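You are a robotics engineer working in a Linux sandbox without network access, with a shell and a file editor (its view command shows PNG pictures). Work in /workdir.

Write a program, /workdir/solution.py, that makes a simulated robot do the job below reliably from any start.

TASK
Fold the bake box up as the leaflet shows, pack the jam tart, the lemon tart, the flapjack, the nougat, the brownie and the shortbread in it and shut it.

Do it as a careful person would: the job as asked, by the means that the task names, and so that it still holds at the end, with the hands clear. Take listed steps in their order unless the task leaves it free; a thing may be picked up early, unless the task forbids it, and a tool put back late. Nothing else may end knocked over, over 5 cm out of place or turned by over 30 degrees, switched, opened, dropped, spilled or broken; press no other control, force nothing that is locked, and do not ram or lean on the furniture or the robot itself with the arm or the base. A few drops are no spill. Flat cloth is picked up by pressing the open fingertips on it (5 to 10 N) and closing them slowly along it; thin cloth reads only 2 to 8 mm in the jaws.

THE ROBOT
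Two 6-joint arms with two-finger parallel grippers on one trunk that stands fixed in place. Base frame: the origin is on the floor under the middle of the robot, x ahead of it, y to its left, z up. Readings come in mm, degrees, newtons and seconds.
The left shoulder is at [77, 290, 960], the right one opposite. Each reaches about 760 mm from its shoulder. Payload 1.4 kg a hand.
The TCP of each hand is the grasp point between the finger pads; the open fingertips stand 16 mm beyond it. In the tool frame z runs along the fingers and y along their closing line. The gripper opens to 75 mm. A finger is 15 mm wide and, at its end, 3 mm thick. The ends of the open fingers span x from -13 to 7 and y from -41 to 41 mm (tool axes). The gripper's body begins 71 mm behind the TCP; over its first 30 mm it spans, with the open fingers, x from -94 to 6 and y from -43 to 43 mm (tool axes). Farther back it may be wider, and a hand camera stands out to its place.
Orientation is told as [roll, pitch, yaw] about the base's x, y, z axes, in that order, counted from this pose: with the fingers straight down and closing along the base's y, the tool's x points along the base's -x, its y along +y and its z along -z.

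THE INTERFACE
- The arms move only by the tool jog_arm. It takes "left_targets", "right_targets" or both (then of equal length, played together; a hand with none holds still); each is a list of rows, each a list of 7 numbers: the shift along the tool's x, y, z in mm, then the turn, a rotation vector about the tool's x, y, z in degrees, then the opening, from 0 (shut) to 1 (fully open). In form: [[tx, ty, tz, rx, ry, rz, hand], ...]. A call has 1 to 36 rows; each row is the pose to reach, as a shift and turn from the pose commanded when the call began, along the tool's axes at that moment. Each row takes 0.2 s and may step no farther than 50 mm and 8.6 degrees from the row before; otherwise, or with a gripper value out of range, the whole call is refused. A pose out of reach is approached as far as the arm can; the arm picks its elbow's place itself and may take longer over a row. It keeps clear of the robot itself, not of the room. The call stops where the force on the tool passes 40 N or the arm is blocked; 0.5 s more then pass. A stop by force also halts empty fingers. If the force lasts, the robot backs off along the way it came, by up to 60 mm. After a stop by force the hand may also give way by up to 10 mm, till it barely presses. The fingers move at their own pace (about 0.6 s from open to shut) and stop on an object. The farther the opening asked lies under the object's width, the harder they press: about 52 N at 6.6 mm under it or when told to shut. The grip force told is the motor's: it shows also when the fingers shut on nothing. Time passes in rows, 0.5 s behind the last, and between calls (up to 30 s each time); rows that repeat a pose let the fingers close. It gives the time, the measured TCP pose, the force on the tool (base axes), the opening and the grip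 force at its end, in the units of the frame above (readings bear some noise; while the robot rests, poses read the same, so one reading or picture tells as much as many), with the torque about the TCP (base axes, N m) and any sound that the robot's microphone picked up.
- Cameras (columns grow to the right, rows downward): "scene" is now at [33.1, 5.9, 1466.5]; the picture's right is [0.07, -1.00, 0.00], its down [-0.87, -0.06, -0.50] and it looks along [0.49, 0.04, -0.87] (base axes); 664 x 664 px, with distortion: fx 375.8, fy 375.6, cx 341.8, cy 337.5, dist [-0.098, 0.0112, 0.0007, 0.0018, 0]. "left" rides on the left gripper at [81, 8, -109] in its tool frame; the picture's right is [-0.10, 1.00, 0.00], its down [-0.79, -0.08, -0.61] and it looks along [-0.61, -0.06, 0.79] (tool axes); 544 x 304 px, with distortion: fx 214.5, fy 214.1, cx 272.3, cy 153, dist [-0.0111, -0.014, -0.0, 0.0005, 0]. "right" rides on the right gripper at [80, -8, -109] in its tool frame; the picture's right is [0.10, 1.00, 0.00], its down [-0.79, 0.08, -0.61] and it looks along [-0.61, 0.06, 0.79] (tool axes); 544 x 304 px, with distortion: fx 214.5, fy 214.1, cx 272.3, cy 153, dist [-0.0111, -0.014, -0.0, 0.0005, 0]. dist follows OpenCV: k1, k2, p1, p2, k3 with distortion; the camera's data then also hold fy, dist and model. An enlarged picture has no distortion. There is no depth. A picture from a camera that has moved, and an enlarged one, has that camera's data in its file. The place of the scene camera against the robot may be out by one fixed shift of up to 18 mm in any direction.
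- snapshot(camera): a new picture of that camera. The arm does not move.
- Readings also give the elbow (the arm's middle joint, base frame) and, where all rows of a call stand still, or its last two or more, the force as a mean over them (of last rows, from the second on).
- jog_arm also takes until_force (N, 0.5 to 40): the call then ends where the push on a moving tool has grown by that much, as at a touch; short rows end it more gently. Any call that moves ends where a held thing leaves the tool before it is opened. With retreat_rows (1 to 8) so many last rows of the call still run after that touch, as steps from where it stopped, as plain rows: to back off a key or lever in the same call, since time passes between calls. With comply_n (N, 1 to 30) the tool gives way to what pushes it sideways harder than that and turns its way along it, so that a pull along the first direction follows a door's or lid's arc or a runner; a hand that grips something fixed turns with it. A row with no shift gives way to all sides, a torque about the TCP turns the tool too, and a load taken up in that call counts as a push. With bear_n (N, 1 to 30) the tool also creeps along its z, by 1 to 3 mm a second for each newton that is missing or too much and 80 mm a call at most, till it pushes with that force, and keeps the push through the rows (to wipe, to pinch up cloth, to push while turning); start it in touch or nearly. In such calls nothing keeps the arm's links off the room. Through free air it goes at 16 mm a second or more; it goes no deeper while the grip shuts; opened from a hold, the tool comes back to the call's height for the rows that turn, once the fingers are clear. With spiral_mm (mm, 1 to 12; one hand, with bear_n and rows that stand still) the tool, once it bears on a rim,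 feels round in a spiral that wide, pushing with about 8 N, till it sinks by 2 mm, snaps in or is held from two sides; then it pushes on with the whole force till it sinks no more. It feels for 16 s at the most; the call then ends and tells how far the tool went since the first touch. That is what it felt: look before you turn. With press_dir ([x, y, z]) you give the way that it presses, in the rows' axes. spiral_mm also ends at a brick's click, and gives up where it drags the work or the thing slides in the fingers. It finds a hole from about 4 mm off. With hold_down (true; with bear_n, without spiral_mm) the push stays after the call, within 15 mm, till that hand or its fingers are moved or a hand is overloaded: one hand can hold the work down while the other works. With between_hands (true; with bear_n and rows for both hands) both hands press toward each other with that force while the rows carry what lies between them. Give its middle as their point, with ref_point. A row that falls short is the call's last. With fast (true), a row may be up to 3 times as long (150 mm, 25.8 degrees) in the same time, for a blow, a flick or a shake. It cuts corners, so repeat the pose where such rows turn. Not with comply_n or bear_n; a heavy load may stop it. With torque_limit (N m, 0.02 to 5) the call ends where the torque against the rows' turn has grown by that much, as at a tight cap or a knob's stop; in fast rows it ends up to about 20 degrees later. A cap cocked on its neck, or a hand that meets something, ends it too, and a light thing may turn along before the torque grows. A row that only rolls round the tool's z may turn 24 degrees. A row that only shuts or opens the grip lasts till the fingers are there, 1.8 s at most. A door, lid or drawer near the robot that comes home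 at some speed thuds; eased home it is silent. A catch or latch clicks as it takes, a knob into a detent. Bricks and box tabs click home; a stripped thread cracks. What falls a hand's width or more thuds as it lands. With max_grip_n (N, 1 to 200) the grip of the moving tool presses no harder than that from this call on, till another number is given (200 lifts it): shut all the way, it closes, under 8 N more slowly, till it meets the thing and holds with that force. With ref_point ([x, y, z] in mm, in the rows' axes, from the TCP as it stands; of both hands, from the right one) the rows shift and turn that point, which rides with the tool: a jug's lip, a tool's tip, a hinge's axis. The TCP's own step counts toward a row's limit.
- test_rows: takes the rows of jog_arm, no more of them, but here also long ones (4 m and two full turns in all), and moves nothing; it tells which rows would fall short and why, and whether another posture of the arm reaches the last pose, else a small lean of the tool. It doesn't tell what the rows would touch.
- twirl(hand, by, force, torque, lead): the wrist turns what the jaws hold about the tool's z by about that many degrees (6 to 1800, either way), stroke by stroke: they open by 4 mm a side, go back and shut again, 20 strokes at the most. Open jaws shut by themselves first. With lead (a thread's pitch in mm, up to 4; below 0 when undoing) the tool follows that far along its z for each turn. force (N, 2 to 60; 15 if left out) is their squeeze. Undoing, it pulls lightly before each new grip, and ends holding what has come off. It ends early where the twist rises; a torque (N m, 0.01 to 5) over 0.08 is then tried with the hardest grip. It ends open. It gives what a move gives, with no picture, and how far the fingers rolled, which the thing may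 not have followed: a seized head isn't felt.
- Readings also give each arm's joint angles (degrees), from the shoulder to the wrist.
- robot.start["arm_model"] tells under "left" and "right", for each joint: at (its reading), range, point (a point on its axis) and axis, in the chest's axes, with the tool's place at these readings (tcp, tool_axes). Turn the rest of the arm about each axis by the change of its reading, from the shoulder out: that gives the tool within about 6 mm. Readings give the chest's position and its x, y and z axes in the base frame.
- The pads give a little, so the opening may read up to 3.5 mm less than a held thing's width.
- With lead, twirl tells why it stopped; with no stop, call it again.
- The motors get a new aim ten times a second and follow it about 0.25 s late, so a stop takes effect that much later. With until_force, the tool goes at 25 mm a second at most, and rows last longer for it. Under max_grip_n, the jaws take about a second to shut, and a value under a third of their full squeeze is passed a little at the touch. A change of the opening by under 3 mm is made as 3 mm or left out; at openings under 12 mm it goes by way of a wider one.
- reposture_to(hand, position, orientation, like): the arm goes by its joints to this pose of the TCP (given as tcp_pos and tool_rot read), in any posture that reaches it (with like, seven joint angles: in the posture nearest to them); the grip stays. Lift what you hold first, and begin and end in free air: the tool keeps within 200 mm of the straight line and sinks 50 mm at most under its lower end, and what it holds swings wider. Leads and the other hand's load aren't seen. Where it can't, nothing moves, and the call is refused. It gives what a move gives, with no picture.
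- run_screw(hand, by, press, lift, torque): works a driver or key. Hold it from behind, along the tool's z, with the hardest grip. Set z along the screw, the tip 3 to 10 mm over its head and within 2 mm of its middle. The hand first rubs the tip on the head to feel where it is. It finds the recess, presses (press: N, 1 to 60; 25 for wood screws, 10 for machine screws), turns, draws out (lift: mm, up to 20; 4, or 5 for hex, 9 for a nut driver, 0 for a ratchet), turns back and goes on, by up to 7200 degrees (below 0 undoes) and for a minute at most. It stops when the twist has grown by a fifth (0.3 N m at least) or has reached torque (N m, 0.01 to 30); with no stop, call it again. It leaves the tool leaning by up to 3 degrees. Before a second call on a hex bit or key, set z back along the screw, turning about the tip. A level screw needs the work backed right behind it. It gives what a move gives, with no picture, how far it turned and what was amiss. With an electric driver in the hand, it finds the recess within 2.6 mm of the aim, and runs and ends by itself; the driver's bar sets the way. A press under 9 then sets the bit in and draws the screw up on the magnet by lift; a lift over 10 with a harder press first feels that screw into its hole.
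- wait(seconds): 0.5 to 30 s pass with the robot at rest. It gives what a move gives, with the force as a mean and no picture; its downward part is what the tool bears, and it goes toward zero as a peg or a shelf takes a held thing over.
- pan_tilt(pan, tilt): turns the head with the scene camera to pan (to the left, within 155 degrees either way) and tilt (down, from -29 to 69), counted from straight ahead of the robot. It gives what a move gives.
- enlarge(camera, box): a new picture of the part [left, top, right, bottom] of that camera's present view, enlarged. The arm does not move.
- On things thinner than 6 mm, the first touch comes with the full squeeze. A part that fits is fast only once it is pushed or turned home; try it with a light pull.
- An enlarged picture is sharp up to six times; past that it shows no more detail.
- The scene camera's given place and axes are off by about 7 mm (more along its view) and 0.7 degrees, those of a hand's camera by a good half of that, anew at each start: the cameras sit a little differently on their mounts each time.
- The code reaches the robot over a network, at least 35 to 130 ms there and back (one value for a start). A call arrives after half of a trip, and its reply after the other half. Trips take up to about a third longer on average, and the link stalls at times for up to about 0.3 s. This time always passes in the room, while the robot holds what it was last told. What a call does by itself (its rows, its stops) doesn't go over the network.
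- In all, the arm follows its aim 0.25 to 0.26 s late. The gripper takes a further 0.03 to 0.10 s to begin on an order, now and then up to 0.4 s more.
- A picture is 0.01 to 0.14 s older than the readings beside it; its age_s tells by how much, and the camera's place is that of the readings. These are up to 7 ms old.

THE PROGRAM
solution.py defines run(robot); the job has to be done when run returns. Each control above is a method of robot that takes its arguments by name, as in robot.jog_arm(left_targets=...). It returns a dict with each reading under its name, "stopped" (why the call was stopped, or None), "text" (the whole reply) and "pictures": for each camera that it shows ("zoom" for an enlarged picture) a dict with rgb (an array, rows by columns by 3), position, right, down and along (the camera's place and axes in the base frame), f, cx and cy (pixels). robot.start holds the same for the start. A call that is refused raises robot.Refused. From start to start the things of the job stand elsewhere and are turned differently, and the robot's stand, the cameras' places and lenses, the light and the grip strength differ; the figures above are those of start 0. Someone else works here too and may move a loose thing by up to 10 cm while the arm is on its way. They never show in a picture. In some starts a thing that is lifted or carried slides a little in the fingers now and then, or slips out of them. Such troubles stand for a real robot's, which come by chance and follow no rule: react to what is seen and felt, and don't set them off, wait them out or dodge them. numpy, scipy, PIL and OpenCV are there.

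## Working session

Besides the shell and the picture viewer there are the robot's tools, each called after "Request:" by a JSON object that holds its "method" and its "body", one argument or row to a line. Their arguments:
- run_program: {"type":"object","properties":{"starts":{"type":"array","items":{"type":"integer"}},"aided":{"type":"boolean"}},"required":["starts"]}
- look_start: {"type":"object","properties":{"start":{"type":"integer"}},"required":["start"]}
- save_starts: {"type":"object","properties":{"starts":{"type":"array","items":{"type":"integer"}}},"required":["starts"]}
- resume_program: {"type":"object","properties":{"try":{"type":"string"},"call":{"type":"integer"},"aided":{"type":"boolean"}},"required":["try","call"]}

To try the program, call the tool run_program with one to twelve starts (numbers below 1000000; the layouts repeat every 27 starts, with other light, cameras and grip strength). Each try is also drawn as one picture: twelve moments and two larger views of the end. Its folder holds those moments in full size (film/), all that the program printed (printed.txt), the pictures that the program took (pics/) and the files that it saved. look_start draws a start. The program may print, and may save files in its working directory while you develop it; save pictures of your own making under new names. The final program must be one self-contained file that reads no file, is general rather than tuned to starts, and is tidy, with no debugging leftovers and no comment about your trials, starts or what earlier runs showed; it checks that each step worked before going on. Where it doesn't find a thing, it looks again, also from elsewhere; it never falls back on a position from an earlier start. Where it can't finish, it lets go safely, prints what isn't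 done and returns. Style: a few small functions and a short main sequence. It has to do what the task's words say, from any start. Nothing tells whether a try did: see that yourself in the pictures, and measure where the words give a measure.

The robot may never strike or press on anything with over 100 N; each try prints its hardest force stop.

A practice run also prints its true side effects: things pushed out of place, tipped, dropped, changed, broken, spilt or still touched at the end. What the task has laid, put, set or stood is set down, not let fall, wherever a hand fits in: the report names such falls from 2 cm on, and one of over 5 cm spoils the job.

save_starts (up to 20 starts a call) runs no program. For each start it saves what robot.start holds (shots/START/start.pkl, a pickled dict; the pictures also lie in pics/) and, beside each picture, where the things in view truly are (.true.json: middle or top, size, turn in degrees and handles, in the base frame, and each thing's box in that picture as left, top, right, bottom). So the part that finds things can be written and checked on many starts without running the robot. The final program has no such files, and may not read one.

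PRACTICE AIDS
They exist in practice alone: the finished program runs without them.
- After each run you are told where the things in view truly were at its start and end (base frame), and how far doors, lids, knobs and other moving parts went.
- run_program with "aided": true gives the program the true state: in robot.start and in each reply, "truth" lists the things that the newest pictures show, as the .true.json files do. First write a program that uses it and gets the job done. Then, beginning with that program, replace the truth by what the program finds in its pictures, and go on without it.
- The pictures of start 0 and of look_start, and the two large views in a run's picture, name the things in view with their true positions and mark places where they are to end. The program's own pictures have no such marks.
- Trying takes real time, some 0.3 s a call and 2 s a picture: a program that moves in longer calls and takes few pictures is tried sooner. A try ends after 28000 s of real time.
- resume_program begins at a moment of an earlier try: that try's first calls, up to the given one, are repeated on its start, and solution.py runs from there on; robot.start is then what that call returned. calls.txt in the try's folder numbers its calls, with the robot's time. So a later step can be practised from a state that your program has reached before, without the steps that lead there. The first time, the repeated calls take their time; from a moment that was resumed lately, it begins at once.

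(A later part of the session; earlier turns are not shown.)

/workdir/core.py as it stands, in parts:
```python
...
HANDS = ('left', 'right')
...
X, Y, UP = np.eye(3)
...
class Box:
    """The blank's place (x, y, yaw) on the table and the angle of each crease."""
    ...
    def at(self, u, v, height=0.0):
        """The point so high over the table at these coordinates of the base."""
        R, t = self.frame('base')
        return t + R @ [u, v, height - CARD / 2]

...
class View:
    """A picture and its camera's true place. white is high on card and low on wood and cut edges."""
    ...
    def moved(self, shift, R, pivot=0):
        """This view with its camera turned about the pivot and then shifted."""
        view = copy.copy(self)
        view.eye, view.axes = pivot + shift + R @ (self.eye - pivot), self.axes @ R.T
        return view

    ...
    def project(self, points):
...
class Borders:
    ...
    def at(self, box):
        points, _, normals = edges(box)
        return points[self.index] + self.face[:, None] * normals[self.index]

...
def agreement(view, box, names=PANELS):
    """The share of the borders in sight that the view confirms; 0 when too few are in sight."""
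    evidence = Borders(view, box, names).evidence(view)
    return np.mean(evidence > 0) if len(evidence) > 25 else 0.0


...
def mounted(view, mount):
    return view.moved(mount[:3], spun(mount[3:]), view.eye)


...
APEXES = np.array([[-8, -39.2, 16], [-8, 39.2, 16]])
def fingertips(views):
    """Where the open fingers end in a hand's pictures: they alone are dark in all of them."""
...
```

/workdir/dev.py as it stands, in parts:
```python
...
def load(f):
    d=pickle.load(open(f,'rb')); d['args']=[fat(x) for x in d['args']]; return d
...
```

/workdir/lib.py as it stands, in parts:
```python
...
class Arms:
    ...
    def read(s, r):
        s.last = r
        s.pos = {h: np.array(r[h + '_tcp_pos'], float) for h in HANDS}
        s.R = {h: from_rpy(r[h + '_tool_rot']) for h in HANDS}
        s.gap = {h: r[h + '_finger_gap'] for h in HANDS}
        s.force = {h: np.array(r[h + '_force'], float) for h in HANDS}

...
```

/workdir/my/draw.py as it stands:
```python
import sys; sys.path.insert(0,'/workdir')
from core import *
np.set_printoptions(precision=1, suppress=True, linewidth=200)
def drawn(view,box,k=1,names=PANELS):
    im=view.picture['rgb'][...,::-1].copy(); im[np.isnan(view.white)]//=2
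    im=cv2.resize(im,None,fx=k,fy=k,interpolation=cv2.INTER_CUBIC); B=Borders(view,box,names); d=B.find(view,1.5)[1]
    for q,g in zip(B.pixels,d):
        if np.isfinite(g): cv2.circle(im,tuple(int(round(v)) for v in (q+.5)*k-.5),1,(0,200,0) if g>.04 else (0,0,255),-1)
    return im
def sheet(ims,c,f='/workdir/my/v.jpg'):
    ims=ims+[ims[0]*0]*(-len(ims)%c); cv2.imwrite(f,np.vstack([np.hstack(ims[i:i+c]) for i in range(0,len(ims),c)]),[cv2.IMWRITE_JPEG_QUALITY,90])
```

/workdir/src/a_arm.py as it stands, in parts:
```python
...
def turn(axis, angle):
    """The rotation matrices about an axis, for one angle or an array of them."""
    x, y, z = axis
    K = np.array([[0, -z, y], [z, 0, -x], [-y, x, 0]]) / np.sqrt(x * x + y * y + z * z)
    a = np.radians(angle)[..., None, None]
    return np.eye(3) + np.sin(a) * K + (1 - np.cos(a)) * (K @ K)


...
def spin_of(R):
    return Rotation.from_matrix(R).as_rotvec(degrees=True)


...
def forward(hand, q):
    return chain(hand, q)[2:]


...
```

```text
truly, at the end (base frame, mm): bake box middle [517.0, 256.0, 741.0], turned -24.0 degrees; jam tart middle [507.0, -244.0, 752.0], turned -5.0 degrees; bake box inside top [518.0, 257.0, 743.0], turned -24.0 degrees; lemon tart middle [582.0, -257.0, 752.0], turned -17.0 degrees; flapjack middle [520.0, -170.0, 753.0], turned -6.0 degrees; nougat middle [595.0, -183.0, 754.0], turned -13.0 degrees; brownie middle [533.0, -96.0, 754.0], turned -2.0 degrees; shortbread middle [607.0, -109.0, 752.0], turned -15.0 degrees; bake box left back ear middle [453.0, 394.0, 741.0], turned to 0.0 degrees (shut 90.0, open 0.0); bake box left side middle [412.0, 303.0, 741.0], turned to 0.0 degrees (shut 90.0, open 0.0); bake box left lid wing middle [503.0, 479.0, 741.0], turned to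 0.0 degrees (shut 90.0, open 0.0); bake box left front ear middle [370.0, 209.0, 741.0], turned to -0.0 degrees (shut 90.0, open 0.0); bake box back wall middle [558.0, 347.0, 741.0], turned to -0.0 degrees (shut 90.0, open 0.0); bake box lid middle [597.0, 434.0, 741.0], turned to 0.0 degrees (shut 90.0, open 0.0)
truly, parts that move: bake box left front ear turns from 90 (shut) to 0 (open) degrees: -0 at the start, -0 to -0 on the way, -0 at the end; bake box inner wall turns from 90 (shut) to 0 (open) degrees: 0 at the start, 0 to 0 on the way, 0 at the end; bake box wall top turns from 90 (shut) to 0 (open) degrees: -0 at the start, -0 to -0 on the way, -0 at the end; bake box front wall turns from 90 (shut) to 0 (open) degrees: -0 at the start, -0 to -0 on the way, -0 at the end; bake box left side turns from 90 (shut) to 0 (open) degrees: 0 at the start, 0 to 0 on the way, 0 at the end; bake box right front ear turns from 90 (shut) to 0 (open) degrees: -0 at the start, -0 to -0 on the way, -0 at the end; bake box left back ear turns from 90 (shut) to 0 (open) degrees: 0 at the start, 0 to 0 on the way, 0 at the end; bake box left lid wing turns from 90 (shut) to 0 (open) degrees: 0 at the start, 0 to 0 on the way, 0 at the end

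start 19: the program ran to its end; ended at 164 s after 70 calls; force stops 0; side effects: none; picture: runs/063_start19/film.png
truly, at the start (base frame, mm): bake box middle [422.0, 251.0, 741.0], turned -122.0 degrees; jam tart middle [398.0, -165.0, 752.0], turned 29.0 degrees; bake box inside top [424.0, 250.0, 743.0], turned -122.0 degrees; lemon tart middle [468.0, -134.0, 752.0], turned 17.0 degrees; flapjack middle [368.0, -96.0, 753.0], turned 28.0 degrees; nougat middle [437.0, -66.0, 754.0], turned 21.0 degrees; brownie middle [337.0, -28.0, 754.0], turned 32.0 degrees; shortbread middle [407.0, 3.0, 752.0], turned 19.0 degrees; bake box right side middle [362.0, 153.0, 741.0], turned to 0.0 degrees (shut 90.0, open 0.0); bake box right front ear middle [275.0, 208.0, 741.0], turned to -0.0 degrees (shut 90.0, open 0.0); baking tray middle [402.0, -81.0, 744.0], turned 24.0 degrees; bake box right back ear middle [446.0, 101.0, 741.0], turned to 0.0 degrees (shut 90.0, open 0.0); bake box front wall middle [337.0, 304.0, 741.0], turned to -0.0 degrees (shut 90.0, open 0.0); bake box wall top middle [315.0, 318.0, 741.0], turned to -0.0 degrees (shut 90.0, open 0.0); bake box inner wall middle [292.0, 332.0, 741.0], turned to 0.0 degrees (shut 90.0, open 0.0); bake box back wall middle [508.0, 198.0, 741.0], turned to -0.0 degrees (shut 90.0, open 0.0)
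truly, at the end (base frame, mm): bake box middle [421.0, 247.0, 742.0], turned -122.0 degrees; jam tart middle [398.0, -165.0, 752.0], turned 29.0 degrees; bake box inside top [422.0, 246.0, 743.0], turned -122.0 degrees; lemon tart middle [468.0, -134.0, 752.0], turned 17.0 degrees; flapjack middle [368.0, -96.0, 753.0], turned 28.0 degrees; nougat middle [437.0, -66.0, 754.0], turned 21.0 degrees; brownie middle [337.0, -28.0, 754.0], turned 32.0 degrees; shortbread middle [407.0, 3.0, 752.0], turned 19.0 degrees; bake box left front ear middle [388.0, 385.0, 765.0], turned to -14.5 degrees (shut 90.0, open 0.0); bake box inner wall middle [290.0, 328.0, 742.0], turned to -0.0 degrees (shut 90.0, open 0.0); bake box wall top middle [313.0, 314.0, 742.0], turned to -0.0 degrees (shut 90.0, open 0.0); bake box front wall middle [336.0, 300.0, 742.0], turned to 0.0 degrees (shut 90.0, open 0.0); bake box left side middle [470.0, 325.0, 765.0], turned to 87.7 degrees (shut 90.0, open 0.0); bake box right front ear middle [273.0, 203.0, 742.0], turned to 0.0 degrees (shut 90.0, open 0.0); bake box right side middle [360.0, 149.0, 742.0], turned to 0.0 degrees (shut 90.0, open 0.0); baking tray middle [402.0, -81.0, 744.0], turned 24.0 degrees
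truly, parts that move: bake box right side turns from 90 (shut) to 0 (open) degrees: 0 at the start, 0 to 0 on the way, 0 at the end; bake box right front ear turns from 90 (shut) to 0 (open) degrees: -0 at the start, -0 to -0 on the way, 0 at the end; bake box right back ear turns from 90 (shut) to 0 (open) degrees: 0 at the start, 0 to 0 on the way, 0 at the end; bake box front wall turns from 90 (shut) to 0 (open) degrees: -0 at the start, -0 to -0 on the way, 0 at the end; bake box wall top turns from 90 (shut) to 0 (open) degrees: -0 at the start, -0 to -0 on the way, -0 at the end; bake box inner wall turns from 90 (shut) to 0 (open) degrees: 0 at the start, 0 to 0 on the way, -0 at the end; bake box back wall turns from 90 (shut) to 0 (open) degrees: -0 at the start, -0 to -0 on the way, -0 at the end; bake box left front ear turns from 90 (shut) to 0 (open) degrees: -0 at the start, -34.2 to -0 on the way, -14.5 at the end

start 21: the program ran to its end; ended at 185 s after 76 calls; force stops 0; side effects: bake box is still touched; bake box right side is still touched; picture: runs/063_start21/film.png
truly, at the start (base frame, mm): bake box middle [297.0, 150.0, 741.0], turned -28.0 degrees; jam tart middle [323.0, -101.0, 752.0], turned 177.0 degrees; bake box inside top [298.0, 152.0, 743.0], turned -28.0 degrees; lemon tart middle [248.0, -91.0, 752.0], turned 165.0 degrees; flapjack middle [313.0, -176.0, 753.0], turned 176.0 degrees; nougat middle [238.0, -166.0, 754.0], turned 169.0 degrees; brownie middle [303.0, -250.0, 754.0], turned -180.0 degrees; shortbread middle [228.0, -240.0, 752.0], turned 167.0 degrees; bake box front wall middle [249.0, 62.0, 741.0], turned to -0.0 degrees (shut 90.0, open 0.0); bake box wall top middle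 [237.0, 38.0, 741.0], turned to -0.0 degrees (shut 90.0, open 0.0); bake box inner wall middle [224.0, 15.0, 741.0], turned to 0.0 degrees (shut 90.0, open 0.0); bake box right front ear middle [350.0, 6.0, 741.0], turned to -0.0 degrees (shut 90.0, open 0.0); bake box right side middle [398.0, 96.0, 741.0], turned to 0.0 degrees (shut 90.0, open 0.0); bake box left front ear middle [147.0, 115.0, 741.0], turned to -0.0 degrees (shut 90.0, open 0.0); baking tray middle [275.0, -171.0, 744.0], turned 172.0 degrees; bake box left side middle [195.0, 205.0, 741.0], turned to -0.0 degrees (shut 90.0, open 0.0)
truly, at the end (base frame, mm): bake box middle [254.0, 184.0, 741.0], turned -32.0 degrees; jam tart middle [323.0, -101.0, 752.0], turned 177.0 degrees; bake box inside top [255.0, 185.0, 743.0], turned -32.0 degrees; lemon tart middle [248.0, -91.0, 752.0], turned 165.0 degrees; flapjack middle [313.0, -176.0, 753.0], turned 176.0 degrees; nougat middle [238.0, -166.0, 754.0], turned 169.0 degrees; brownie middle [303.0, -250.0, 754.0], turned -180.0 degrees; shortbread middle [228.0, -240.0, 752.0], turned 167.0 degrees; bake box right side middle [324.0, 139.0, 764.0], turned to 110.4 degrees (shut 90.0, open 0.0); bake box right front ear middle [271.0, 52.0, 764.0], turned to -2.5 degrees (shut 90.0, open 0.0); bake box front wall middle [200.0, 99.0, 742.0], turned to 0.0 degrees (shut 90.0, open 0.0); bake box right back ear middle [379.0, 223.0, 764.0], turned to -2.8 degrees (shut 90.0, open 0.0); bake box wall top middle [186.0, 76.0, 742.0], turned to -0.0 degrees (shut 90.0, open 0.0); bake box back wall middle [308.0, 268.0, 741.0], turned to 0.0 degrees (shut 90.0, open 0.0); bake box inner wall middle [172.0, 54.0, 742.0], turned to -0.0 degrees (shut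 90.0, open 0.0); bake box left side middle [157.0, 245.0, 742.0], turned to 0.0 degrees (shut 90.0, open 0.0)
truly, parts that move: bake box front wall turns from 90 (shut) to 0 (open) degrees: -0 at the start, -0 to -0 on the way, 0 at the end; bake box wall top turns from 90 (shut) to 0 (open) degrees: -0 at the start, -0 to -0 on the way, -0 at the end; bake box inner wall turns from 90 (shut) to 0 (open) degrees: 0 at the start, 0 to 0 on the way, -0 at the end; bake box right front ear turns from 90 (shut) to 0 (open) degrees: -0 at the start, -15.5 to -0 on the way, -2.5 at the end; bake box right side turns from 90 (shut) to 0 (open) degrees: 0 at the start, 0 to 143.5 on the way, 110.4 at the end; bake box left front ear turns from 90 (shut) to 0 (open) degrees: -0 at the start, -0 to -0 on the way, -0 at the end; bake box left side turns from 90 (shut) to 0 (open) degrees: -0 at the start, -0 to -0 on the way, 0 at the end; bake box left lid wing turns from 90 (shut) to 0 (open) degrees: 0 at the start, 0 to 0 on the way, 0 at the end

start 22: the program ran to its end; ended at 179 s after 77 calls; force stops 0; side effects: none; picture: runs/063_start22/film.png
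truly, at the start (base frame, mm): bake box middle [335.0, 365.0, 741.0], turned -68.0 degrees; jam tart middle [380.0, -17.0, 752.0], turned -80.0 degrees; bake box inside top [337.0, 366.0, 743.0], turned -68.0 degrees; lemon tart middle [386.0, -93.0, 752.0], turned -92.0 degrees; flapjack middle [455.0, -11.0, 753.0], turned -81.0 degrees; nougat middle [461.0, -87.0, 754.0], turned -88.0 degrees; brownie middle [530.0, -5.0, 754.0], turned -77.0 degrees; shortbread middle [536.0, -81.0, 752.0], turned -90.0 degrees; bake box right front ear middle [282.0, 221.0, 741.0], turned to -0.0 degrees (shut 90.0, open 0.0); bake box right side middle [378.0, 258.0, 741.0], turned to 0.0 degrees (shut 90.0, open 0.0); bake box front wall middle [242.0, 329.0, 741.0], turned to -0.0 degrees (shut 90.0, open 0.0); bake box wall top middle [217.0, 319.0, 741.0], turned to -0.0 degrees (shut 90.0, open 0.0); bake box inner wall middle [192.0, 309.0, 741.0], turned to -0.0 degrees (shut 90.0, open 0.0); bake box right back ear middle [470.0, 295.0, 741.0], turned to 0.0 degrees (shut 90.0, open 0.0); bake box back wall middle [429.0, 402.0, 741.0], turned to -0.0 degrees (shut 90.0, open 0.0); bake box left front ear middle [198.0, 435.0, 741.0], turned to -0.0 degrees (shut 90.0, open 0.0)
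truly, at the end (base frame, mm): bake box middle [333.0, 384.0, 742.0], turned -69.0 degrees; jam tart middle [380.0, -17.0, 752.0], turned -80.0 degrees; bake box inside top [334.0, 384.0, 743.0], turned -69.0 degrees; lemon tart middle [386.0, -93.0, 752.0], turned -92.0 degrees; flapjack middle [455.0, -11.0, 753.0], turned -81.0 degrees; nougat middle [461.0, -87.0, 754.0], turned -88.0 degrees; brownie middle [530.0, -5.0, 754.0], turned -77.0 degrees; shortbread middle [536.0, -81.0, 752.0], turned -90.0 degrees; bake box right side middle [366.0, 296.0, 765.0], turned to 83.5 degrees (shut 90.0, open 0.0); bake box right back ear middle [460.0, 329.0, 765.0], turned to -4.4 degrees (shut 90.0, open 0.0); bake box right front ear middle [271.0, 257.0, 765.0], turned to -4.4 degrees (shut 90.0, open 0.0); bake box back wall middle [426.0, 419.0, 742.0], turned to -0.0 degrees (shut 90.0, open 0.0); bake box front wall middle [239.0, 348.0, 742.0], turned to 0.0 degrees (shut 90.0, open 0.0); bake box wall top middle [214.0, 339.0, 742.0], turned to -0.0 degrees (shut 90.0, open 0.0); bake box right lid wing middle [555.0, 356.0, 742.0], turned to 0.0 degrees (shut 90.0, open 0.0); bake box inner wall middle [189.0, 329.0, 742.0], turned to -0.0 degrees (shut 90.0, open 0.0)
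truly, parts that move: bake box right front ear turns from 90 (shut) to 0 (open) degrees: -0 at the start, -16.7 to -0 on the way, -4.4 at the end; bake box right side turns from 90 (shut) to 0 (open) degrees: 0 at the start, 0 to 142.1 on the way, 83.5 at the end; bake box front wall turns from 90 (shut) to 0 (open) degrees: -0 at the start, -0 to -0 on the way, 0 at the end; bake box wall top turns from 90 (shut) to 0 (open) degrees: -0 at the start, -0 to -0 on the way, -0 at the end; bake box inner wall turns from 90 (shut) to 0 (open) degrees: -0 at the start, -0 to -0 on the way, -0 at the end; bake box right back ear turns from 90 (shut) to 0 (open) degrees: 0 at the start, -16.7 to 0 on the way, -4.4 at the end; bake box back wall turns from 90 (shut) to 0 (open) degrees: -0 at the start, -0 to -0 on the way, -0 at the end; bake box left front ear turns from 90 (shut) to 0 (open) degrees: -0 at the start, -0 to -0 on the way, -0 at the end

start 24: the program ran to its end; ended at 186 s after 81 calls; force stops 0; side effects: none; picture: runs/063_start24/film.png
truly, at the start (base frame, mm): bake box middle [287.0, 206.0, 741.0], turned -101.0 degrees; jam tart middle [341.0, -10.0, 752.0], turned -178.0 degrees; bake box inside top [288.0, 206.0, 743.0], turned -101.0 degrees; lemon tart middle [266.0, -5.0, 752.0], turned 170.0 degrees; flapjack middle [337.0, -85.0, 753.0], turned -179.0 degrees; nougat middle [261.0, -80.0, 754.0], turned 174.0 degrees; brownie middle [332.0, -160.0, 754.0], turned -175.0 degrees; shortbread middle [256.0, -155.0, 752.0], turned 172.0 degrees; bake box right side middle [265.0, 93.0, 741.0], turned to 0.0 degrees (shut 90.0, open 0.0); bake box right front ear middle [164.0, 113.0, 741.0], turned to -0.0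 degrees (shut 90.0, open 0.0); baking tray middle [299.0, -83.0, 744.0], turned 177.0 degrees; bake box right back ear middle [363.0, 75.0, 741.0], turned to 0.0 degrees (shut 90.0, open 0.0); bake box front wall middle [188.0, 226.0, 741.0], turned to -0.0 degrees (shut 90.0, open 0.0); bake box back wall middle [385.0, 187.0, 741.0], turned to -0.0 degrees (shut 90.0, open 0.0); bake box wall top middle [162.0, 231.0, 741.0], turned to -0.0 degrees (shut 90.0, open 0.0); bake box inner wall middle [136.0, 236.0, 741.0], turned to -0.0 degrees (shut 90.0, open 0.0)
truly, at the end (base frame, mm): bake box middle [284.0, 194.0, 742.0], turned -101.0 degrees; jam tart middle [341.0, -10.0, 752.0], turned -178.0 degrees; bake box inside top [286.0, 194.0, 743.0], turned -101.0 degrees; lemon tart middle [266.0, -5.0, 752.0], turned 170.0 degrees; flapjack middle [337.0, -85.0, 753.0], turned -179.0 degrees; nougat middle [261.0, -80.0, 754.0], turned 174.0 degrees; brownie middle [332.0, -160.0, 754.0], turned -175.0 degrees; shortbread middle [256.0, -155.0, 752.0], turned 172.0 degrees; bake box left side middle [303.0, 286.0, 765.0], turned to 85.0 degrees (shut 90.0, open 0.0); bake box left back ear middle [401.0, 270.0, 765.0], turned to -7.3 degrees (shut 90.0, open 0.0); bake box back wall middle [383.0, 174.0, 742.0], turned to 0.0 degrees (shut 90.0, open 0.0); bake box left front ear middle [204.0, 310.0, 765.0], turned to -7.3 degrees (shut 90.0, open 0.0); bake box left lid wing middle [500.0, 258.0, 742.0], turned to 0.0 degrees (shut 90.0, open 0.0); bake box front wall middle [186.0, 214.0, 742.0], turned to 0.0 degrees (shut 90.0, open 0.0); bake box lid middle [476.0, 156.0, 742.0], turned to -0.0 degrees (shut 90.0, open 0.0); bake box right side middle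 [262.0, 82.0, 742.0], turned to 0.1 degrees (shut 90.0, open 0.0)
truly, parts that move: bake box right side turns from 90 (shut) to 0 (open) degrees: 0 at the start, 0 to 0.1 on the way, 0.1 at the end; bake box right front ear turns from 90 (shut) to 0 (open) degrees: -0 at the start, -0 to -0 on the way, -0 at the end; bake box right back ear turns from 90 (shut) to 0 (open) degrees: 0 at the start, 0 to 0 on the way, 0 at the end; bake box front wall turns from 90 (shut) to 0 (open) degrees: -0 at the start, -0 to 0.1 on the way, 0 at the end; bake box back wall turns from 90 (shut) to 0 (open) degrees: -0 at the start, -0 to 0.1 on the way, 0 at the end; bake box wall top turns from 90 (shut) to 0 (open) degrees: -0 at the start, -0 to -0 on the way, -0 at the end; bake box inner wall turns from 90 (shut) to 0 (open) degrees: -0 at the start, -0 to -0 on the way, -0 at the end; bake box left front ear turns from 90 (shut) to 0 (open) degrees: -0 at the start, -19.8 to -0 on the way, -7.3 at the end

start 25: the program ran to its end; ended at 49 s after 19 calls; force stops 0; side effects: none; picture: runs/063_start25/film.png
truly, at the start (base frame, mm): bake box middle [348.0, 329.0, 741.0], turned -21.0 degrees; jam tart middle [321.0, -128.0, 752.0], turned 33.0 degrees; bake box inside top [348.0, 331.0, 743.0], turned -21.0 degrees; lemon tart middle [388.0, -93.0, 752.0], turned 21.0 degrees; flapjack middle [286.0, -61.0, 753.0], turned 32.0 degrees; nougat middle [353.0, -26.0, 754.0], turned 25.0 degrees; brownie middle [251.0, 5.0, 754.0], turned 36.0 degrees; shortbread middle [318.0, 40.0, 752.0], turned 23.0 degrees; bake box front wall middle [311.0, 236.0, 741.0], turned to -0.0 degrees (shut 90.0, open 0.0); bake box wall top middle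 [302.0, 211.0, 741.0], turned to -0.0 degrees (shut 90.0, open 0.0); baking tray middle [319.0, -44.0, 744.0], turned 28.0 degrees; bake box inner wall middle [292.0, 186.0, 741.0], turned to 0.0 degrees (shut 90.0, open 0.0); bake box right front ear middle [418.0, 192.0, 741.0], turned to -0.0 degrees (shut 90.0, open 0.0); bake box left front ear middle [203.0, 275.0, 741.0], turned to -0.0 degrees (shut 90.0, open 0.0); bake box right side middle [455.0, 287.0, 741.0], turned to 0.0 degrees (shut 90.0, open 0.0); bake box left side middle [241.0, 371.0, 741.0], turned to 0.0 degrees (shut 90.0, open 0.0)
truly, at the end (base frame, mm): bake box middle [348.0, 329.0, 741.0], turned -21.0 degrees; jam tart middle [321.0, -128.0, 752.0], turned 33.0 degrees; bake box inside top [348.0, 331.0, 743.0], turned -21.0 degrees; lemon tart middle [388.0, -93.0, 752.0], turned 21.0 degrees; flapjack middle [286.0, -61.0, 753.0], turned 32.0 degrees; nougat middle [353.0, -26.0, 754.0], turned 25.0 degrees; brownie middle [251.0, 5.0, 754.0], turned 36.0 degrees; shortbread middle [318.0, 40.0, 752.0], turned 23.0 degrees; bake box left back ear middle [277.0, 464.0, 741.0], turned to 0.0 degrees (shut 90.0, open 0.0); bake box left side middle [241.0, 371.0, 741.0], turned to 0.0 degrees (shut 90.0, open 0.0); bake box left lid wing middle [322.0, 552.0, 741.0], turned to 0.0 degrees (shut 90.0, open 0.0); bake box back wall middle [384.0, 422.0, 741.0], turned to -0.0 degrees (shut 90.0, open 0.0); bake box left front ear middle [203.0, 275.0, 741.0], turned to -0.0 degrees (shut 90.0, open 0.0); bake box lid middle [419.0, 511.0, 741.0], turned to 0.0 degrees (shut 90.0, open 0.0); bake box front wall middle [311.0, 236.0, 741.0], turned to -0.0 degrees (shut 90.0, open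 0.0); bake box wall top middle [302.0, 211.0, 741.0], turned to -0.0 degrees (shut 90.0, open 0.0)
truly, parts that move: bake box front wall turns from 90 (shut) to 0 (open) degrees: -0 at the start, -0 to -0 on the way, -0 at the end; bake box wall top turns from 90 (shut) to 0 (open) degrees: -0 at the start, -0 to -0 on the way, -0 at the end; bake box inner wall turns from 90 (shut) to 0 (open) degrees: 0 at the start, 0 to 0 on the way, 0 at the end; bake box right front ear turns from 90 (shut) to 0 (open) degrees: -0 at the start, -0 to -0 on the way, -0 at the end; bake box left front ear turns from 90 (shut) to 0 (open) degrees: -0 at the start, -0 to -0 on the way, -0 at the end; bake box right side turns from 90 (shut) to 0 (open) degrees: 0 at the start, 0 to 0 on the way, 0 at the end; bake box left side turns from 90 (shut) to 0 (open) degrees: 0 at the start, 0 to 0 on the way, 0 at the end; bake box left back ear turns from 90 (shut) to 0 (open) degrees: 0 at the start, 0 to 0 on the way, 0 at the end
```

```bash
cd /workdir; for s in 1 2 6 7 12 16 25; do tail -n1 runs/063_start$s/log.txt | cut -c1-70; done; for s in 4 19 21 22 24; do echo "== $s"; cat runs/063_start$s/log.txt | sed 's/array//g; s/  */ /g' | cut -c1-230; done
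```

```text
 80 #33 no hand reaches the box there |   
 49 #19 the other arm is in the way of the right one |  [393 192   7  
 78 #33 no hand reaches the box there |   
 49 #19 the other arm is in the way of the right one |  [506 220  11  
 50 #19 the other arm is in the way of the right one |  [469 206  51  
 78 #33 no hand reaches the box there |   
 49 #19 the other arm is in the way of the right one |  [348 329 -21  
== 4
 80 #32 cal [4, 3] rms 1.69 | [462 114 -40 0] 
[7.7 6.8 1. ] {'left': ([ 0.8, -0.7, 1.2, -1.1, 3. , 4.5]), 'right': ([ 0.3, 0.8, -0.4, -2.4, 0.1, -4.2])} {'left': ([-9.6, 2. , -1.1, -0. , 0. , 0.2]), 'right': ([-9.8, -1.2, -7.2, -0.4, -0.5, -0. ]), 'scene': ([15.7, -0.3, -8.1,
 80 #33 plan 9 right (1, -20, -30) | 
 90 #36 look10 1.00 [16 12 1] z-0.8 t0.4 LS=4 | 
103 #39 stroke 21.7/21.9 chord 64.9 | LS 3 [460 115 -40 0] g 56.6 f 0
108 #43 look11 0.99 [15 13 1] z-1.4 t0.4 LS=6 | [459 113 -40 0] 
122 #46 stroke 19.1/22.0 chord 62.5 | LS 42 [457 115 -40 0] g 60.8 f 9
128 #50 look12 0.99 [14 13 1] z-1.7 t0.5 LS=18 | LS 19 [457 112 -39 0] 
141 #53 stroke 19.7/24.1 chord 55.2 | LS 73 [454 114 -39 0] g 49.0 f 7
146 #57 look13 0.99 [15 13 1] z-1.0 t0.4 LS=37 | LS 38 [454 111 -39 0] 
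160 #61 over 20.7 [-1.5, 0.4, 17.4] | LS 127 g 21.3 f 1
165 #65 look14 0.98 [14 13 1] z-0.8 t0.4 LS=68 | LS 69 
183 #69 over 32.8 [-0.3, 3.3, 25.2] | LFE -22 LS 144 LBE -22 g 33.4 f 4
189 #73 look15 0.66 [26 28 2] z0.1 t0.8 LS=82 | LFE -9 LS 85 LBE -9 [458 103 -38 0] 
208 #77 over 37.8 [-0.2, 2.6, 26.1] | LFE -77 LS 160 LBE -77 g 38.0 f 1
213 #79 the left side does not stay up | LFE -39 LS 94 LBE -39 
== 19
 78 #32 cal [4, 4] rms 1.47 | [ 422 251 -122 0] 
[11.9 3.7 -0.4] {'left': ([ 1.2, 0.7, -0.6, -0.2, -1.5, 2.9]), 'right': ([-0.7, 1. , -0.1, -0.1, -0.8, 0.1])} {'left': ([-12.7, -1.7, 4.7, 0.1, -0.4, 0.1]), 'right': ([-12.9, -4.4, -3.7, -0.2, -0.1, 0.1]), 'scene': ([-2. , 3.2, -6
 78 #33 plan 25 left (1, 0, 0) | 
 86 #36 look10 0.96 [11 0 0] z0.6 t0.8 LS=-1 | 
 98 #39 stroke 22.8/21.8 chord 66.7 | LS 42 [ 424 253 -122 0] g 64.4 f 8
102 #43 look11 0.97 [10 1 0] z0.2 t0.7 LS=22 | LS 19 
114 #46 stroke 25.2/25.3 chord 54.4 | LS 72 [ 422 251 -122 0] g 46.5 f 6
118 #50 look12 0.95 [12 3 0] z-0.0 t0.6 LS=42 | LS 38 
130 #54 over 22.2 [1.7, 0.7, 16.2] | LS 127 g 22.0 f 0
134 #58 look13 0.93 [11 2 0] z0.4 t0.6 LS=69 | LS 69 [ 421 247 -122 0] 
150 #62 over 33.3 [1.4, 0.8, 26.8] | LFE -34 LS 150 LBE -35 g 35.0 f 4
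155 #66 look14 0.97 [12 2 0] z0.6 t0.4 LS=90 | LFE -14 LS 88 LBE -15 
161 #70 survey15 0.92 [11 2 -1] z0.0 t0.0 LS=88 | 
== 21
 79 #32 cal [4, 4] rms 1.54 | [297 150 -28 0] 
[19.7 1.8 0.2] {'left': ([ 0.9, 0.7, -0.8, -1.5, 0.1, 1.3]), 'right': ([-0.8, 1. , -0.4, -2. , -0.9, -0.4])} {'left': ([-15. , -1.2, 6. , 0.2, -0.3, 0.1]), 'right': ([-14.7, 0.4, 3.6, 0. , -0.5, 0.1]), 'scene': ([ 8.6, 11.7, 1.9, 
 79 #33 plan 25 left (1, 0, 0) | 
 89 #36 look10 1.00 [ 4 -13 0] z1.1 t0.6 RS=2 | 
101 #39 stroke 20.4/21.8 chord 64.4 | RS 9 g 57.7 f 0
106 #43 look11 1.00 [ 5 -13 1] z0.1 t0.9 RS=10 | 
117 #46 stroke 20.3/22.6 chord 59.0 | RS 59 g 51.8 f 5
122 #50 look12 1.00 [ 3 -13 0] z0.4 t1.0 RS=29 | RS 30 
134 #53 stroke 21.5/27.7 chord 48.5 | RS 99 g 40.9 f 0
140 #57 look13 0.98 [ 4 -14 0] z0.5 t0.9 RS=53 | RS 53 
150 #61 over 26.4 [2.9, 1.0, 17.3] | RS 133 g 26.5 f 0
156 #65 look14 1.00 [ 4 -12 1] z0.7 t1.0 RS=73 | RS 73 [295 151 -29 0] 
171 #69 over 34.9 [4.0, -2.3, 10.1] | RFE -16 RS 144 RBE -16 g 34.5 f 3
176 #73 look15 0.97 [ 7 -15 0] z-0.4 t0.7 RS=83 | RFE -2 RS 80 RBE -3 [265 174 -30 0] 
185 #76 STOP left hand out of reach, approached as far as the arm can: row 10 (row 10: the arm would me | RS 110 [254 184 -32 0] g 42.8 f 0
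185 #76 the left arm was stopped: its way is out of reach | 
== 22
 77 #32 cal [4, 2] rms 1.21 | [335 365 -68 0] 
[19.7 6.8 -1.9] {'left': ([ 1.1, 0.1, -0.3, -3.1, -0.7, -0.9]), 'right': ([-1.8, 1.9, 0. , -0.2, 0.4, -2.1])} {'left': ([-15. , 3. , 5.9, -0.1, -0.2, -0.1]), 'right': ([-22.5, -3. , 4.4, -0.1, -0. , 0.1]), 'scene': ([ 4.2, 10.1, 1
 77 #33 plan 25 left (-1, 0, 0) | 
 84 #36 look10 1.00 [28 10 -2] z0.5 t1.1 RS=-1 | 
 95 #39 stroke 20.6/21.8 chord 65.0 | RS 5 [336 363 -68 0] g 57.4 f 0
 99 #43 look11 1.00 [28 10 -2] z0.6 t0.9 RS=3 | 
111 #46 stroke 21.3/21.9 chord 64.8 | RS 40 g 57.6 f 6
115 #50 look12 0.95 [29 6 -1] z-0.4 t0.8 RS=37 | RS 18 
130 #56 look13 0.96 [29 8 -1] z-0.3 t0.9 RS=37 | 
141 #59 stroke 33.7/30.0 chord 47.3 | RS 100 g 39.7 f 0
146 #63 look14 0.97 [31 9 -1] z0.2 t1.0 RS=54 | RS 53 
157 #67 over 26.6 [-0.3, -0.5, 17.9] | RS 130 g 26.2 f 0
161 #71 look15 0.96 [27 9 -2] z0.1 t0.9 RS=72 | RS 71 
176 #75 over 34.7 [1.7, -3.6, 21.5] | RFE -17 RS 142 RBE -17 g 35.7 f 4
179 #77 the right side does not stay up | RFE -4 RS 84 RBE -4 [333 384 -69 0] 
== 24
 80 #32 cal [4, 4] rms 1.63 | [ 287 206 -101 0] 
[8.7 4.1 0.3] {'left': ([ 1. , 0.9, -0.7, 0.4, 0.5, -1.2]), 'right': ([-0.9, 0.3, 1. , 0.4, -1.7, 3.5])} {'left': ([-8.3, 5.2, -8.7, -0.1, -0.6, -0.1]), 'right': ([-16. , 2. , -3.3, 0.3, -0.2, -0. ]), 'scene': ([ 1.9, -11.3, 0.1, 
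 80 #33 plan 24 left (1, 0, 30) | 
 86 #36 look10 0.96 [13 6 0] z-0.5 t0.6 LS=25 | 
 97 #39 stroke 27.2/26.2 chord 52.7 | LS 4 [ 287 208 -101 0] g 44.5 f 0
101 #43 look11 0.92 [15 6 0] z0.2 t0.2 LS=26 | 
111 #46 STOP stopped in row 21 (left hand): the held thing left the tool; the commanded pose is now the | LS 27 [ 285 198 -101 0] g 41.5 f 0
114 #48 stroke 27.4/26.7 chord 51.4 | g 42.5 f 0
118 #52 look12 1.00 [14 5 0] z0.3 t0.3 LS=29 | 
129 #55 stroke 25.8/27.8 chord 48.5 | LS 98 g 39.1 f 0
133 #59 look13 1.00 [15 4 1] z0.4 t0.3 LS=53 | LS 52 
144 #63 over 26.4 [0.2, 2.0, 17.0] | LS 129 [ 285 200 -102 0] g 26.2 f 0
148 #67 look14 0.99 [15 3 1] z0.7 t0.4 LS=70 | LS 70 
163 #71 over 33.4 [1.9, 4.0, 20.9] | LFE -12 LS 140 LBE -12 g 34.0 f 4
167 #75 look15 0.99 [15 3 0] z0.6 t0.4 LS=82 | LFE -1 LS 82 LBE -1 [ 285 196 -101 0] 
182 #79 over 37.8 [2.1, 3.1, 21.1] | LFE -20 LS 143 LBE -20 [ 285 198 -102 0] g 39.1 f 3
186 #81 the left side does not stay up | LFE -7 LS 85 LBE -7 [ 284 194 -101 0] 
```

```bash
cd /workdir/my; cat > t12.py <<'EOF'
from draw import *
from dev import load
import glob
ims=[]
for f in sorted(glob.glob('/workdir/runs/063*/000_blank.pkl')):
    v,b=load(f)['args']; im=cv2.resize(drawn(v,b)[60:560],(480,360),interpolation=cv2.INTER_AREA); cv2.putText(im,f.split('/')[3][9:],(3,18),0,.6,(0,255,0),2); ims.append(im)
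sheet(ims,4)
EOF
python3 t12.py
```

```text
(no output)
```

View /workdir/my/v.jpg

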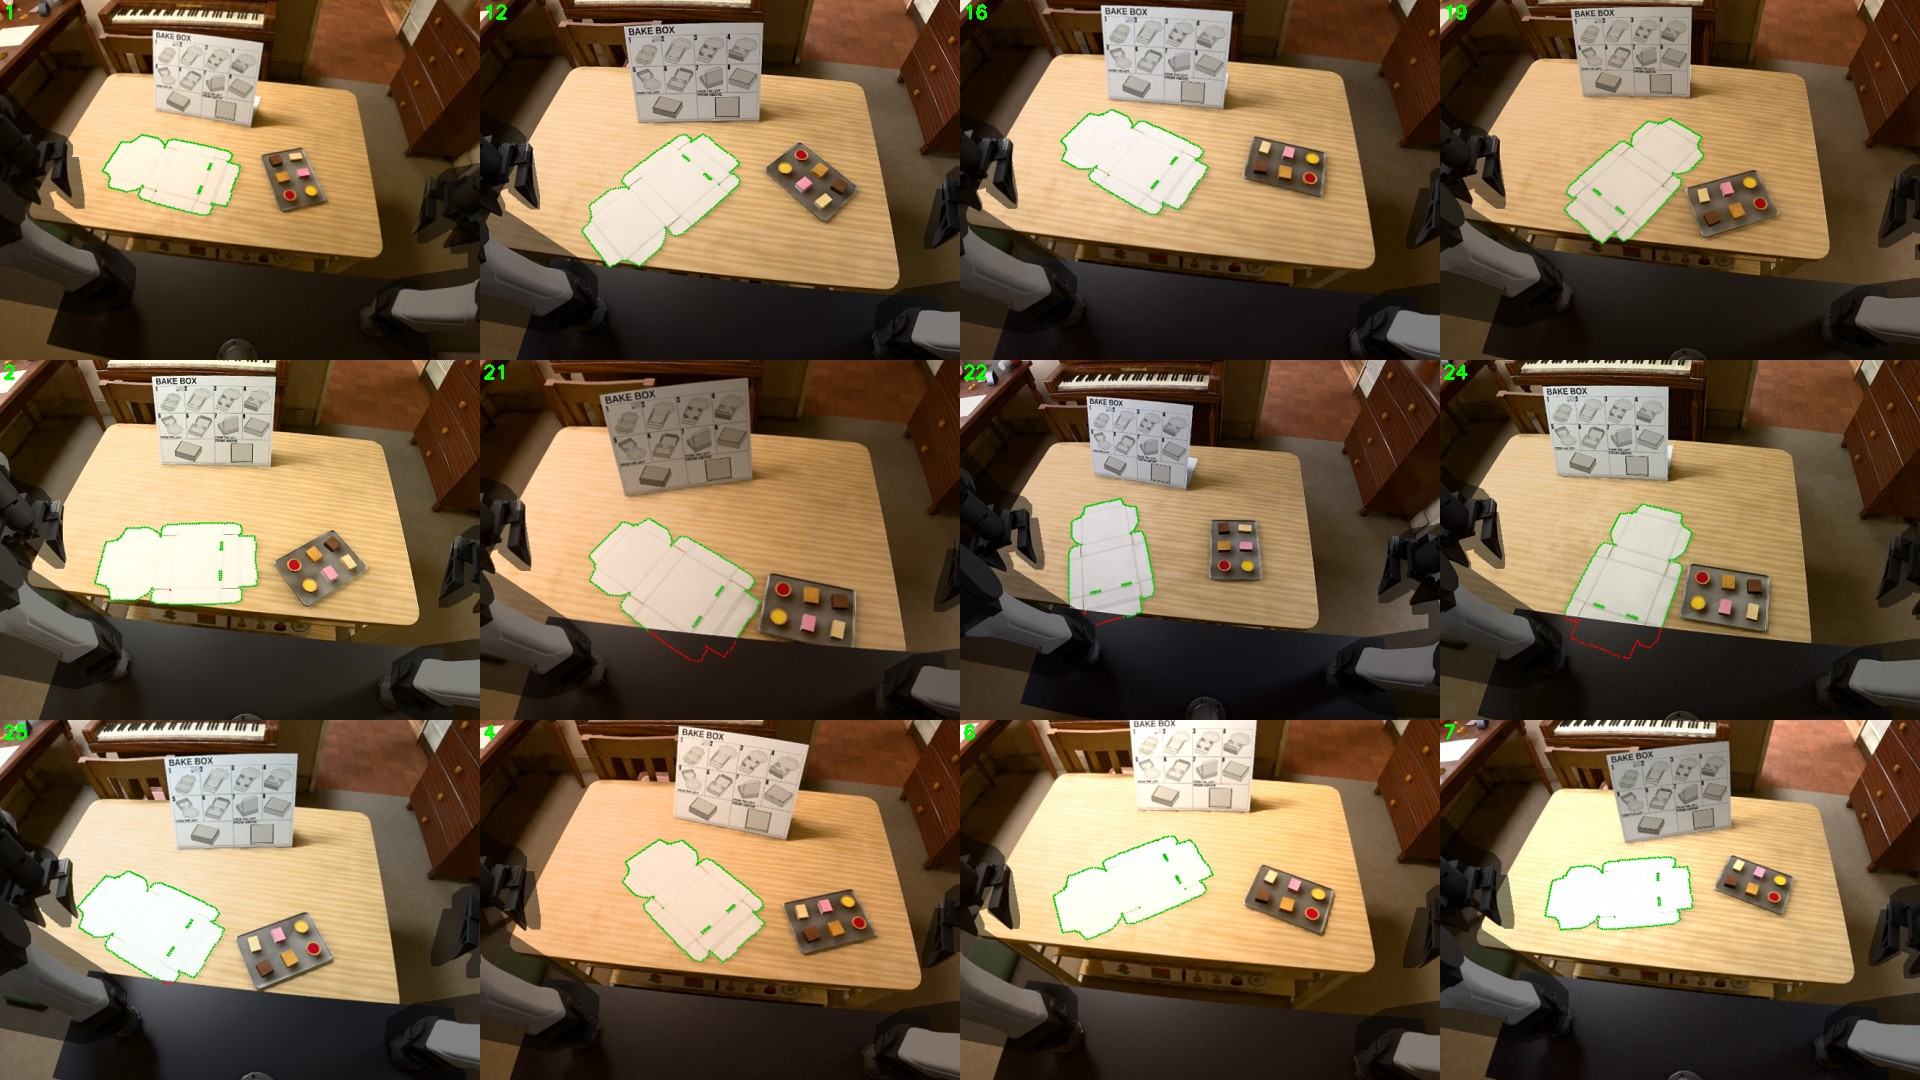

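```bash
cd /workdir/my; cat > t13.py <<'EOF'
from draw import *
from dev import load
import glob
ims=[]
for r in sorted(glob.glob('/workdir/runs/063*')):
    D=[load(f) for f in sorted(glob.glob(r+'/*sight.pkl'))]
    for h,ds in zip(HANDS,(D[:4],D[4:])):
        if not ds: continue
        ag=[agreement(*d['args'][2:]) for d in ds]; tips=fingertips([d['args'][0] for d in ds]); ds=[d for d,a in zip(ds,ag) if a>.7]
        true=Box(ds[0]['true'][:3])
        def mis(x,w):
            e=[x/[1.5,1.5,1.5,2.5,2.5,2.5,6,6,6,.4,.4,.4]]
            for d in ds:
                view,_,seen,b=d['args']; t=seen.moved(true.at(0,0)-b.at(0,0),turn(UP,true.place[2]-b.place[2]),b.at(0,0))
                told=mounted(view.in_tool,x[6:]).moved(*forward(h,d['q'][h]+x[:6]))
                e+=[(t.eye-told.eye+100*(t.axes[2]-told.axes[2]))/2.5,spin_of(t.axes.T@told.axes)/.6]
            return np.concatenate(e+[w*(mounted(view.in_tool,x[6:]).project(APEXES)-tips).ravel()])
        x=least_squares(mis,np.zeros(12),args=(0,)).x; x2=least_squares(mis,np.zeros(12),args=(1.4,)).x
        print(r[-7:],h[0],np.array(ag)*10,'mount',x[6:9],x2[6:9],'zero',x2[:6],'rms %.1f %.1f'%(np.std(mis(x,0)[12:-4]),np.std(mis(x2,1.4)[12:])))
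        im=np.max([d['args'][0].picture['rgb'] for d in ds],0)[...,::-1].copy()
        for t in tips: cv2.circle(im,tuple(t.round().astype(int)),3,(0,0,255),1)
        ims.append(im[80:170,180:370])
sheet(ims,5)
EOF
python3 t13.py
```

```text
_start1 l [ 9.7 10.   9.3 10. ] mount [-0.3  7.3 -1.3] [-9.   6.8 -3.2] zero [ 0.4  0.   0.8  0.4 -1.  -0.9] rms 0.5 1.5
_start1 r [9.8 9.9 9.8 9.9] mount [ 0.1 -1.8  0.5] [-8.4  0.3 -4.3] zero [-1.3  1.6 -0.5  2.4  0.8  0.1] rms 0.4 1.5
start12 l [ 9.8 10.   9.8  9. ] mount [-5.7 -1.6  3.1] [-15.9  -1.9   7.9] zero [-0.2  0.4  0.1  0.7  1.1 -0.6] rms 0.4 1.5
start16 l [9.7 9.9 9.5 9.9] mount [ 4.3 -2.3 -1.5] [-3.5 -1.5 -5.4] zero [-0.2  0.9 -0.4  1.7  0.4  1. ] rms 0.5 1.4
start16 r [9.2 9.9 9.7 9.8] mount [-4.4 -0.2  0.8] [-14.9   0.1   3.3] zero [ 0.  -0.6  2.7 -2.   0.8  1.4] rms 0.3 1.6
start19 l [ 9.9 10.   9.9  9.9] mount [-0.7 -1.8  2.3] [-11.   -1.8   3.8] zero [ 0.6 -0.6  1.9 -1.  -1.6  1.7] rms 0.3 1.6
start19 r [9.5 9.  9.1 9.8] mount [-2.3 -4.3 -1.1] [-11.   -4.4  -5.2] zero [-0.1  0.1  1.9 -0.7 -0.9  0.3] rms 0.3 1.4
_start2 l [10.   9.8 10.   5.3] mount [ 0.3 -1.  -0.1] [-8.8 -0.9  5.6] zero [ 0.3  0.8 -0.4  2.5  1.2  0.4] rms 0.5 1.2
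start21 l [9.8 8.7 9.9 9.6] mount [-2.5 -1.4  4.7] [-13.3  -1.2   4.8] zero [-0.5 -1.7  2.7 -2.2  0.   0.2] rms 0.4 1.7
start21 r [ 7.7  9.3 10.   9.5] mount [-2.2  0.1  1.2] [-12.7   0.4   2.5] zero [ 1.  -0.5  2.6 -2.8 -1.3  1.6] rms 0.3 1.7
start22 l [9.9 9.8 9.7 9.9] mount [-0.8  3.   5.2] [-12.6   2.9   4.5] zero [ 1.3 -2.8  4.2 -4.1 -0.7 -2.7] rms 0.6 1.9
start22 r [5.2 9.1 9.5 5.7] mount [-9.1 -6.4  3.6] [-20.4  -3.    4.3] zero [-1.   0.4  2.5  0.   0.8 -3.1] rms 0.3 0.9
start24 l [9.9 7.7 8.3 8.4] mount [ 2.7  4.6 -4.3] [ -6.5   5.1 -10.4] zero [ 0.1  0.1  0.8 -0.1  0.4 -1.9] rms 0.6 1.6
start24 r [9.7 7.7 9.9 8.9] mount [-4.4  3.   1.6] [-14.1   2.3  -4.5] zero [-0.3 -0.2  2.3  0.  -1.8  4.4] rms 0.5 1.6
start25 l [ 9.8  9.8 10.   9.3] mount [-8.8  3.1  5.1] [-17.    4.4   3.9] zero [ 0.2  2.1 -1.8  3.5 -1.3 -1.5] rms 0.7 1.4
_start4 l [9.8 9.9 9.8 7.3] mount [-6.4 -1.5  2.9] [-9.3  1.8 -1.4] zero [-0.4 -1.3  2.3 -1.4  2.9  4. ] rms 1.7 1.7
_start4 r [ 9.6  6.4 10.  10. ] mount [ 2.6 -1.4 -3.5] [-7.7 -1.  -8.8] zero [ 0.8 -0.4  1.9 -3.  -0.5 -2.8] rms 0.5 1.7
_start6 l [9.7 9.9 9.9 8.6] mount [-6.8 -1.  -1.3] [-15.7  -0.7   3.1] zero [-0.8  0.7 -0.5  1.9  1.   3.4] rms 0.4 1.4
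_start6 r [8.3 9.5 8.7 9. ] mount [-6.9 -0.2  2.6] [-15.3   0.2  -0.2] zero [ 0.5  1.   0.6  0.7 -2.7  0.3] rms 0.4 1.3
_start7 l [ 9.4  9.9 10.   9. ] mount [ 7.3 -0.3  1.6] [-2.9  0.2 -4.8] zero [ 0.1 -2.9  5.1 -5.1 -0.6  2.5] rms 0.4 1.7
```

View /workdir/my/v.jpg

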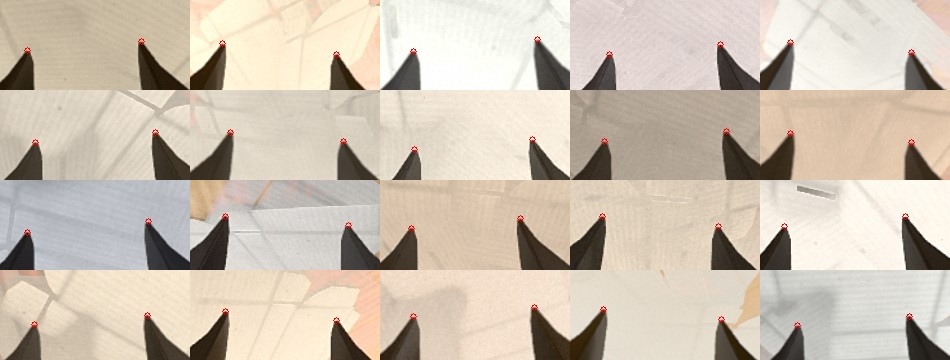

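```bash
cd /workdir/my; cat > t14.py <<'EOF'
from draw import *
from dev import load
import glob,pickle
np.set_printoptions(precision=3)
for f in sorted(glob.glob('/workdir/runs/063_start19/*sight.pkl'))[:2]:
    v=load(f)['args'][0].in_tool; print(v.eye,v.axes[2],v.project(APEXES).ravel(),v.picture['cy'],v.rgb.shape)
L=pickle.load(open('/workdir/runs/016_start18/log.pkl','rb')); r=[r for r in L[2:] if r['hand']=='left'][0]
class Rb: start=r['move']
p,R=Arms(Rb).read('left'); v=View(r['pictures']['left']).moved(-p,R.T,p); print(v.eye,v.axes[2],v.project(APEXES).ravel())
import lib; print(lib.project(r['pictures']['left'],APEXES@R.T+p).ravel())
EOF
python3 t14.py; sed -n 24,26p ../vis.py; sed -n 127,138p ../lib.py
```

```text
[  79.242    7.614 -110.88 ] [-0.609 -0.06   0.791] [220.185 145.529 328.888 136.783] 153.0 (304, 544, 3)
[  79.118    7.675 -110.704] [-0.61  -0.059  0.791] [219.74  145.509 328.6   136.858] 153.0 (304, 544, 3)
[  78.964    7.741 -110.816] [-0.609 -0.06   0.791] [219.97  145.281 328.831 136.681]
[220.  145.3 328.8 136.7]
def moved(pic, x):
    R = Rot.from_rotvec(np.radians(x[3:6])).as_matrix()
    return {**pic, 'position': pic['position'] + x[:3], **{k: R @ pic[k] for k in ('right', 'down', 'along')}}
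def project(pic, P):
    d = np.asarray(P, float) - pic['position']
    z = d @ pic['along']
    x, y = d @ pic['right'] / z, d @ pic['down'] / z
    if 'dist' in pic:
        k1, k2, p1, p2, _ = pic['dist']
        r2 = x * x + y * y
        k = 1 + k1 * r2 + k2 * r2 * r2
        x, y = x * k + 2 * p1 * x * y + p2 * (r2 + 2 * x * x), y * k + p1 * (r2 + 2 * y * y) + 2 * p2 * x * y
    return np.stack([x * pic['f'] + pic['cx'], y * pic.get('fy', pic['f']) + pic['cy']], -1)
```

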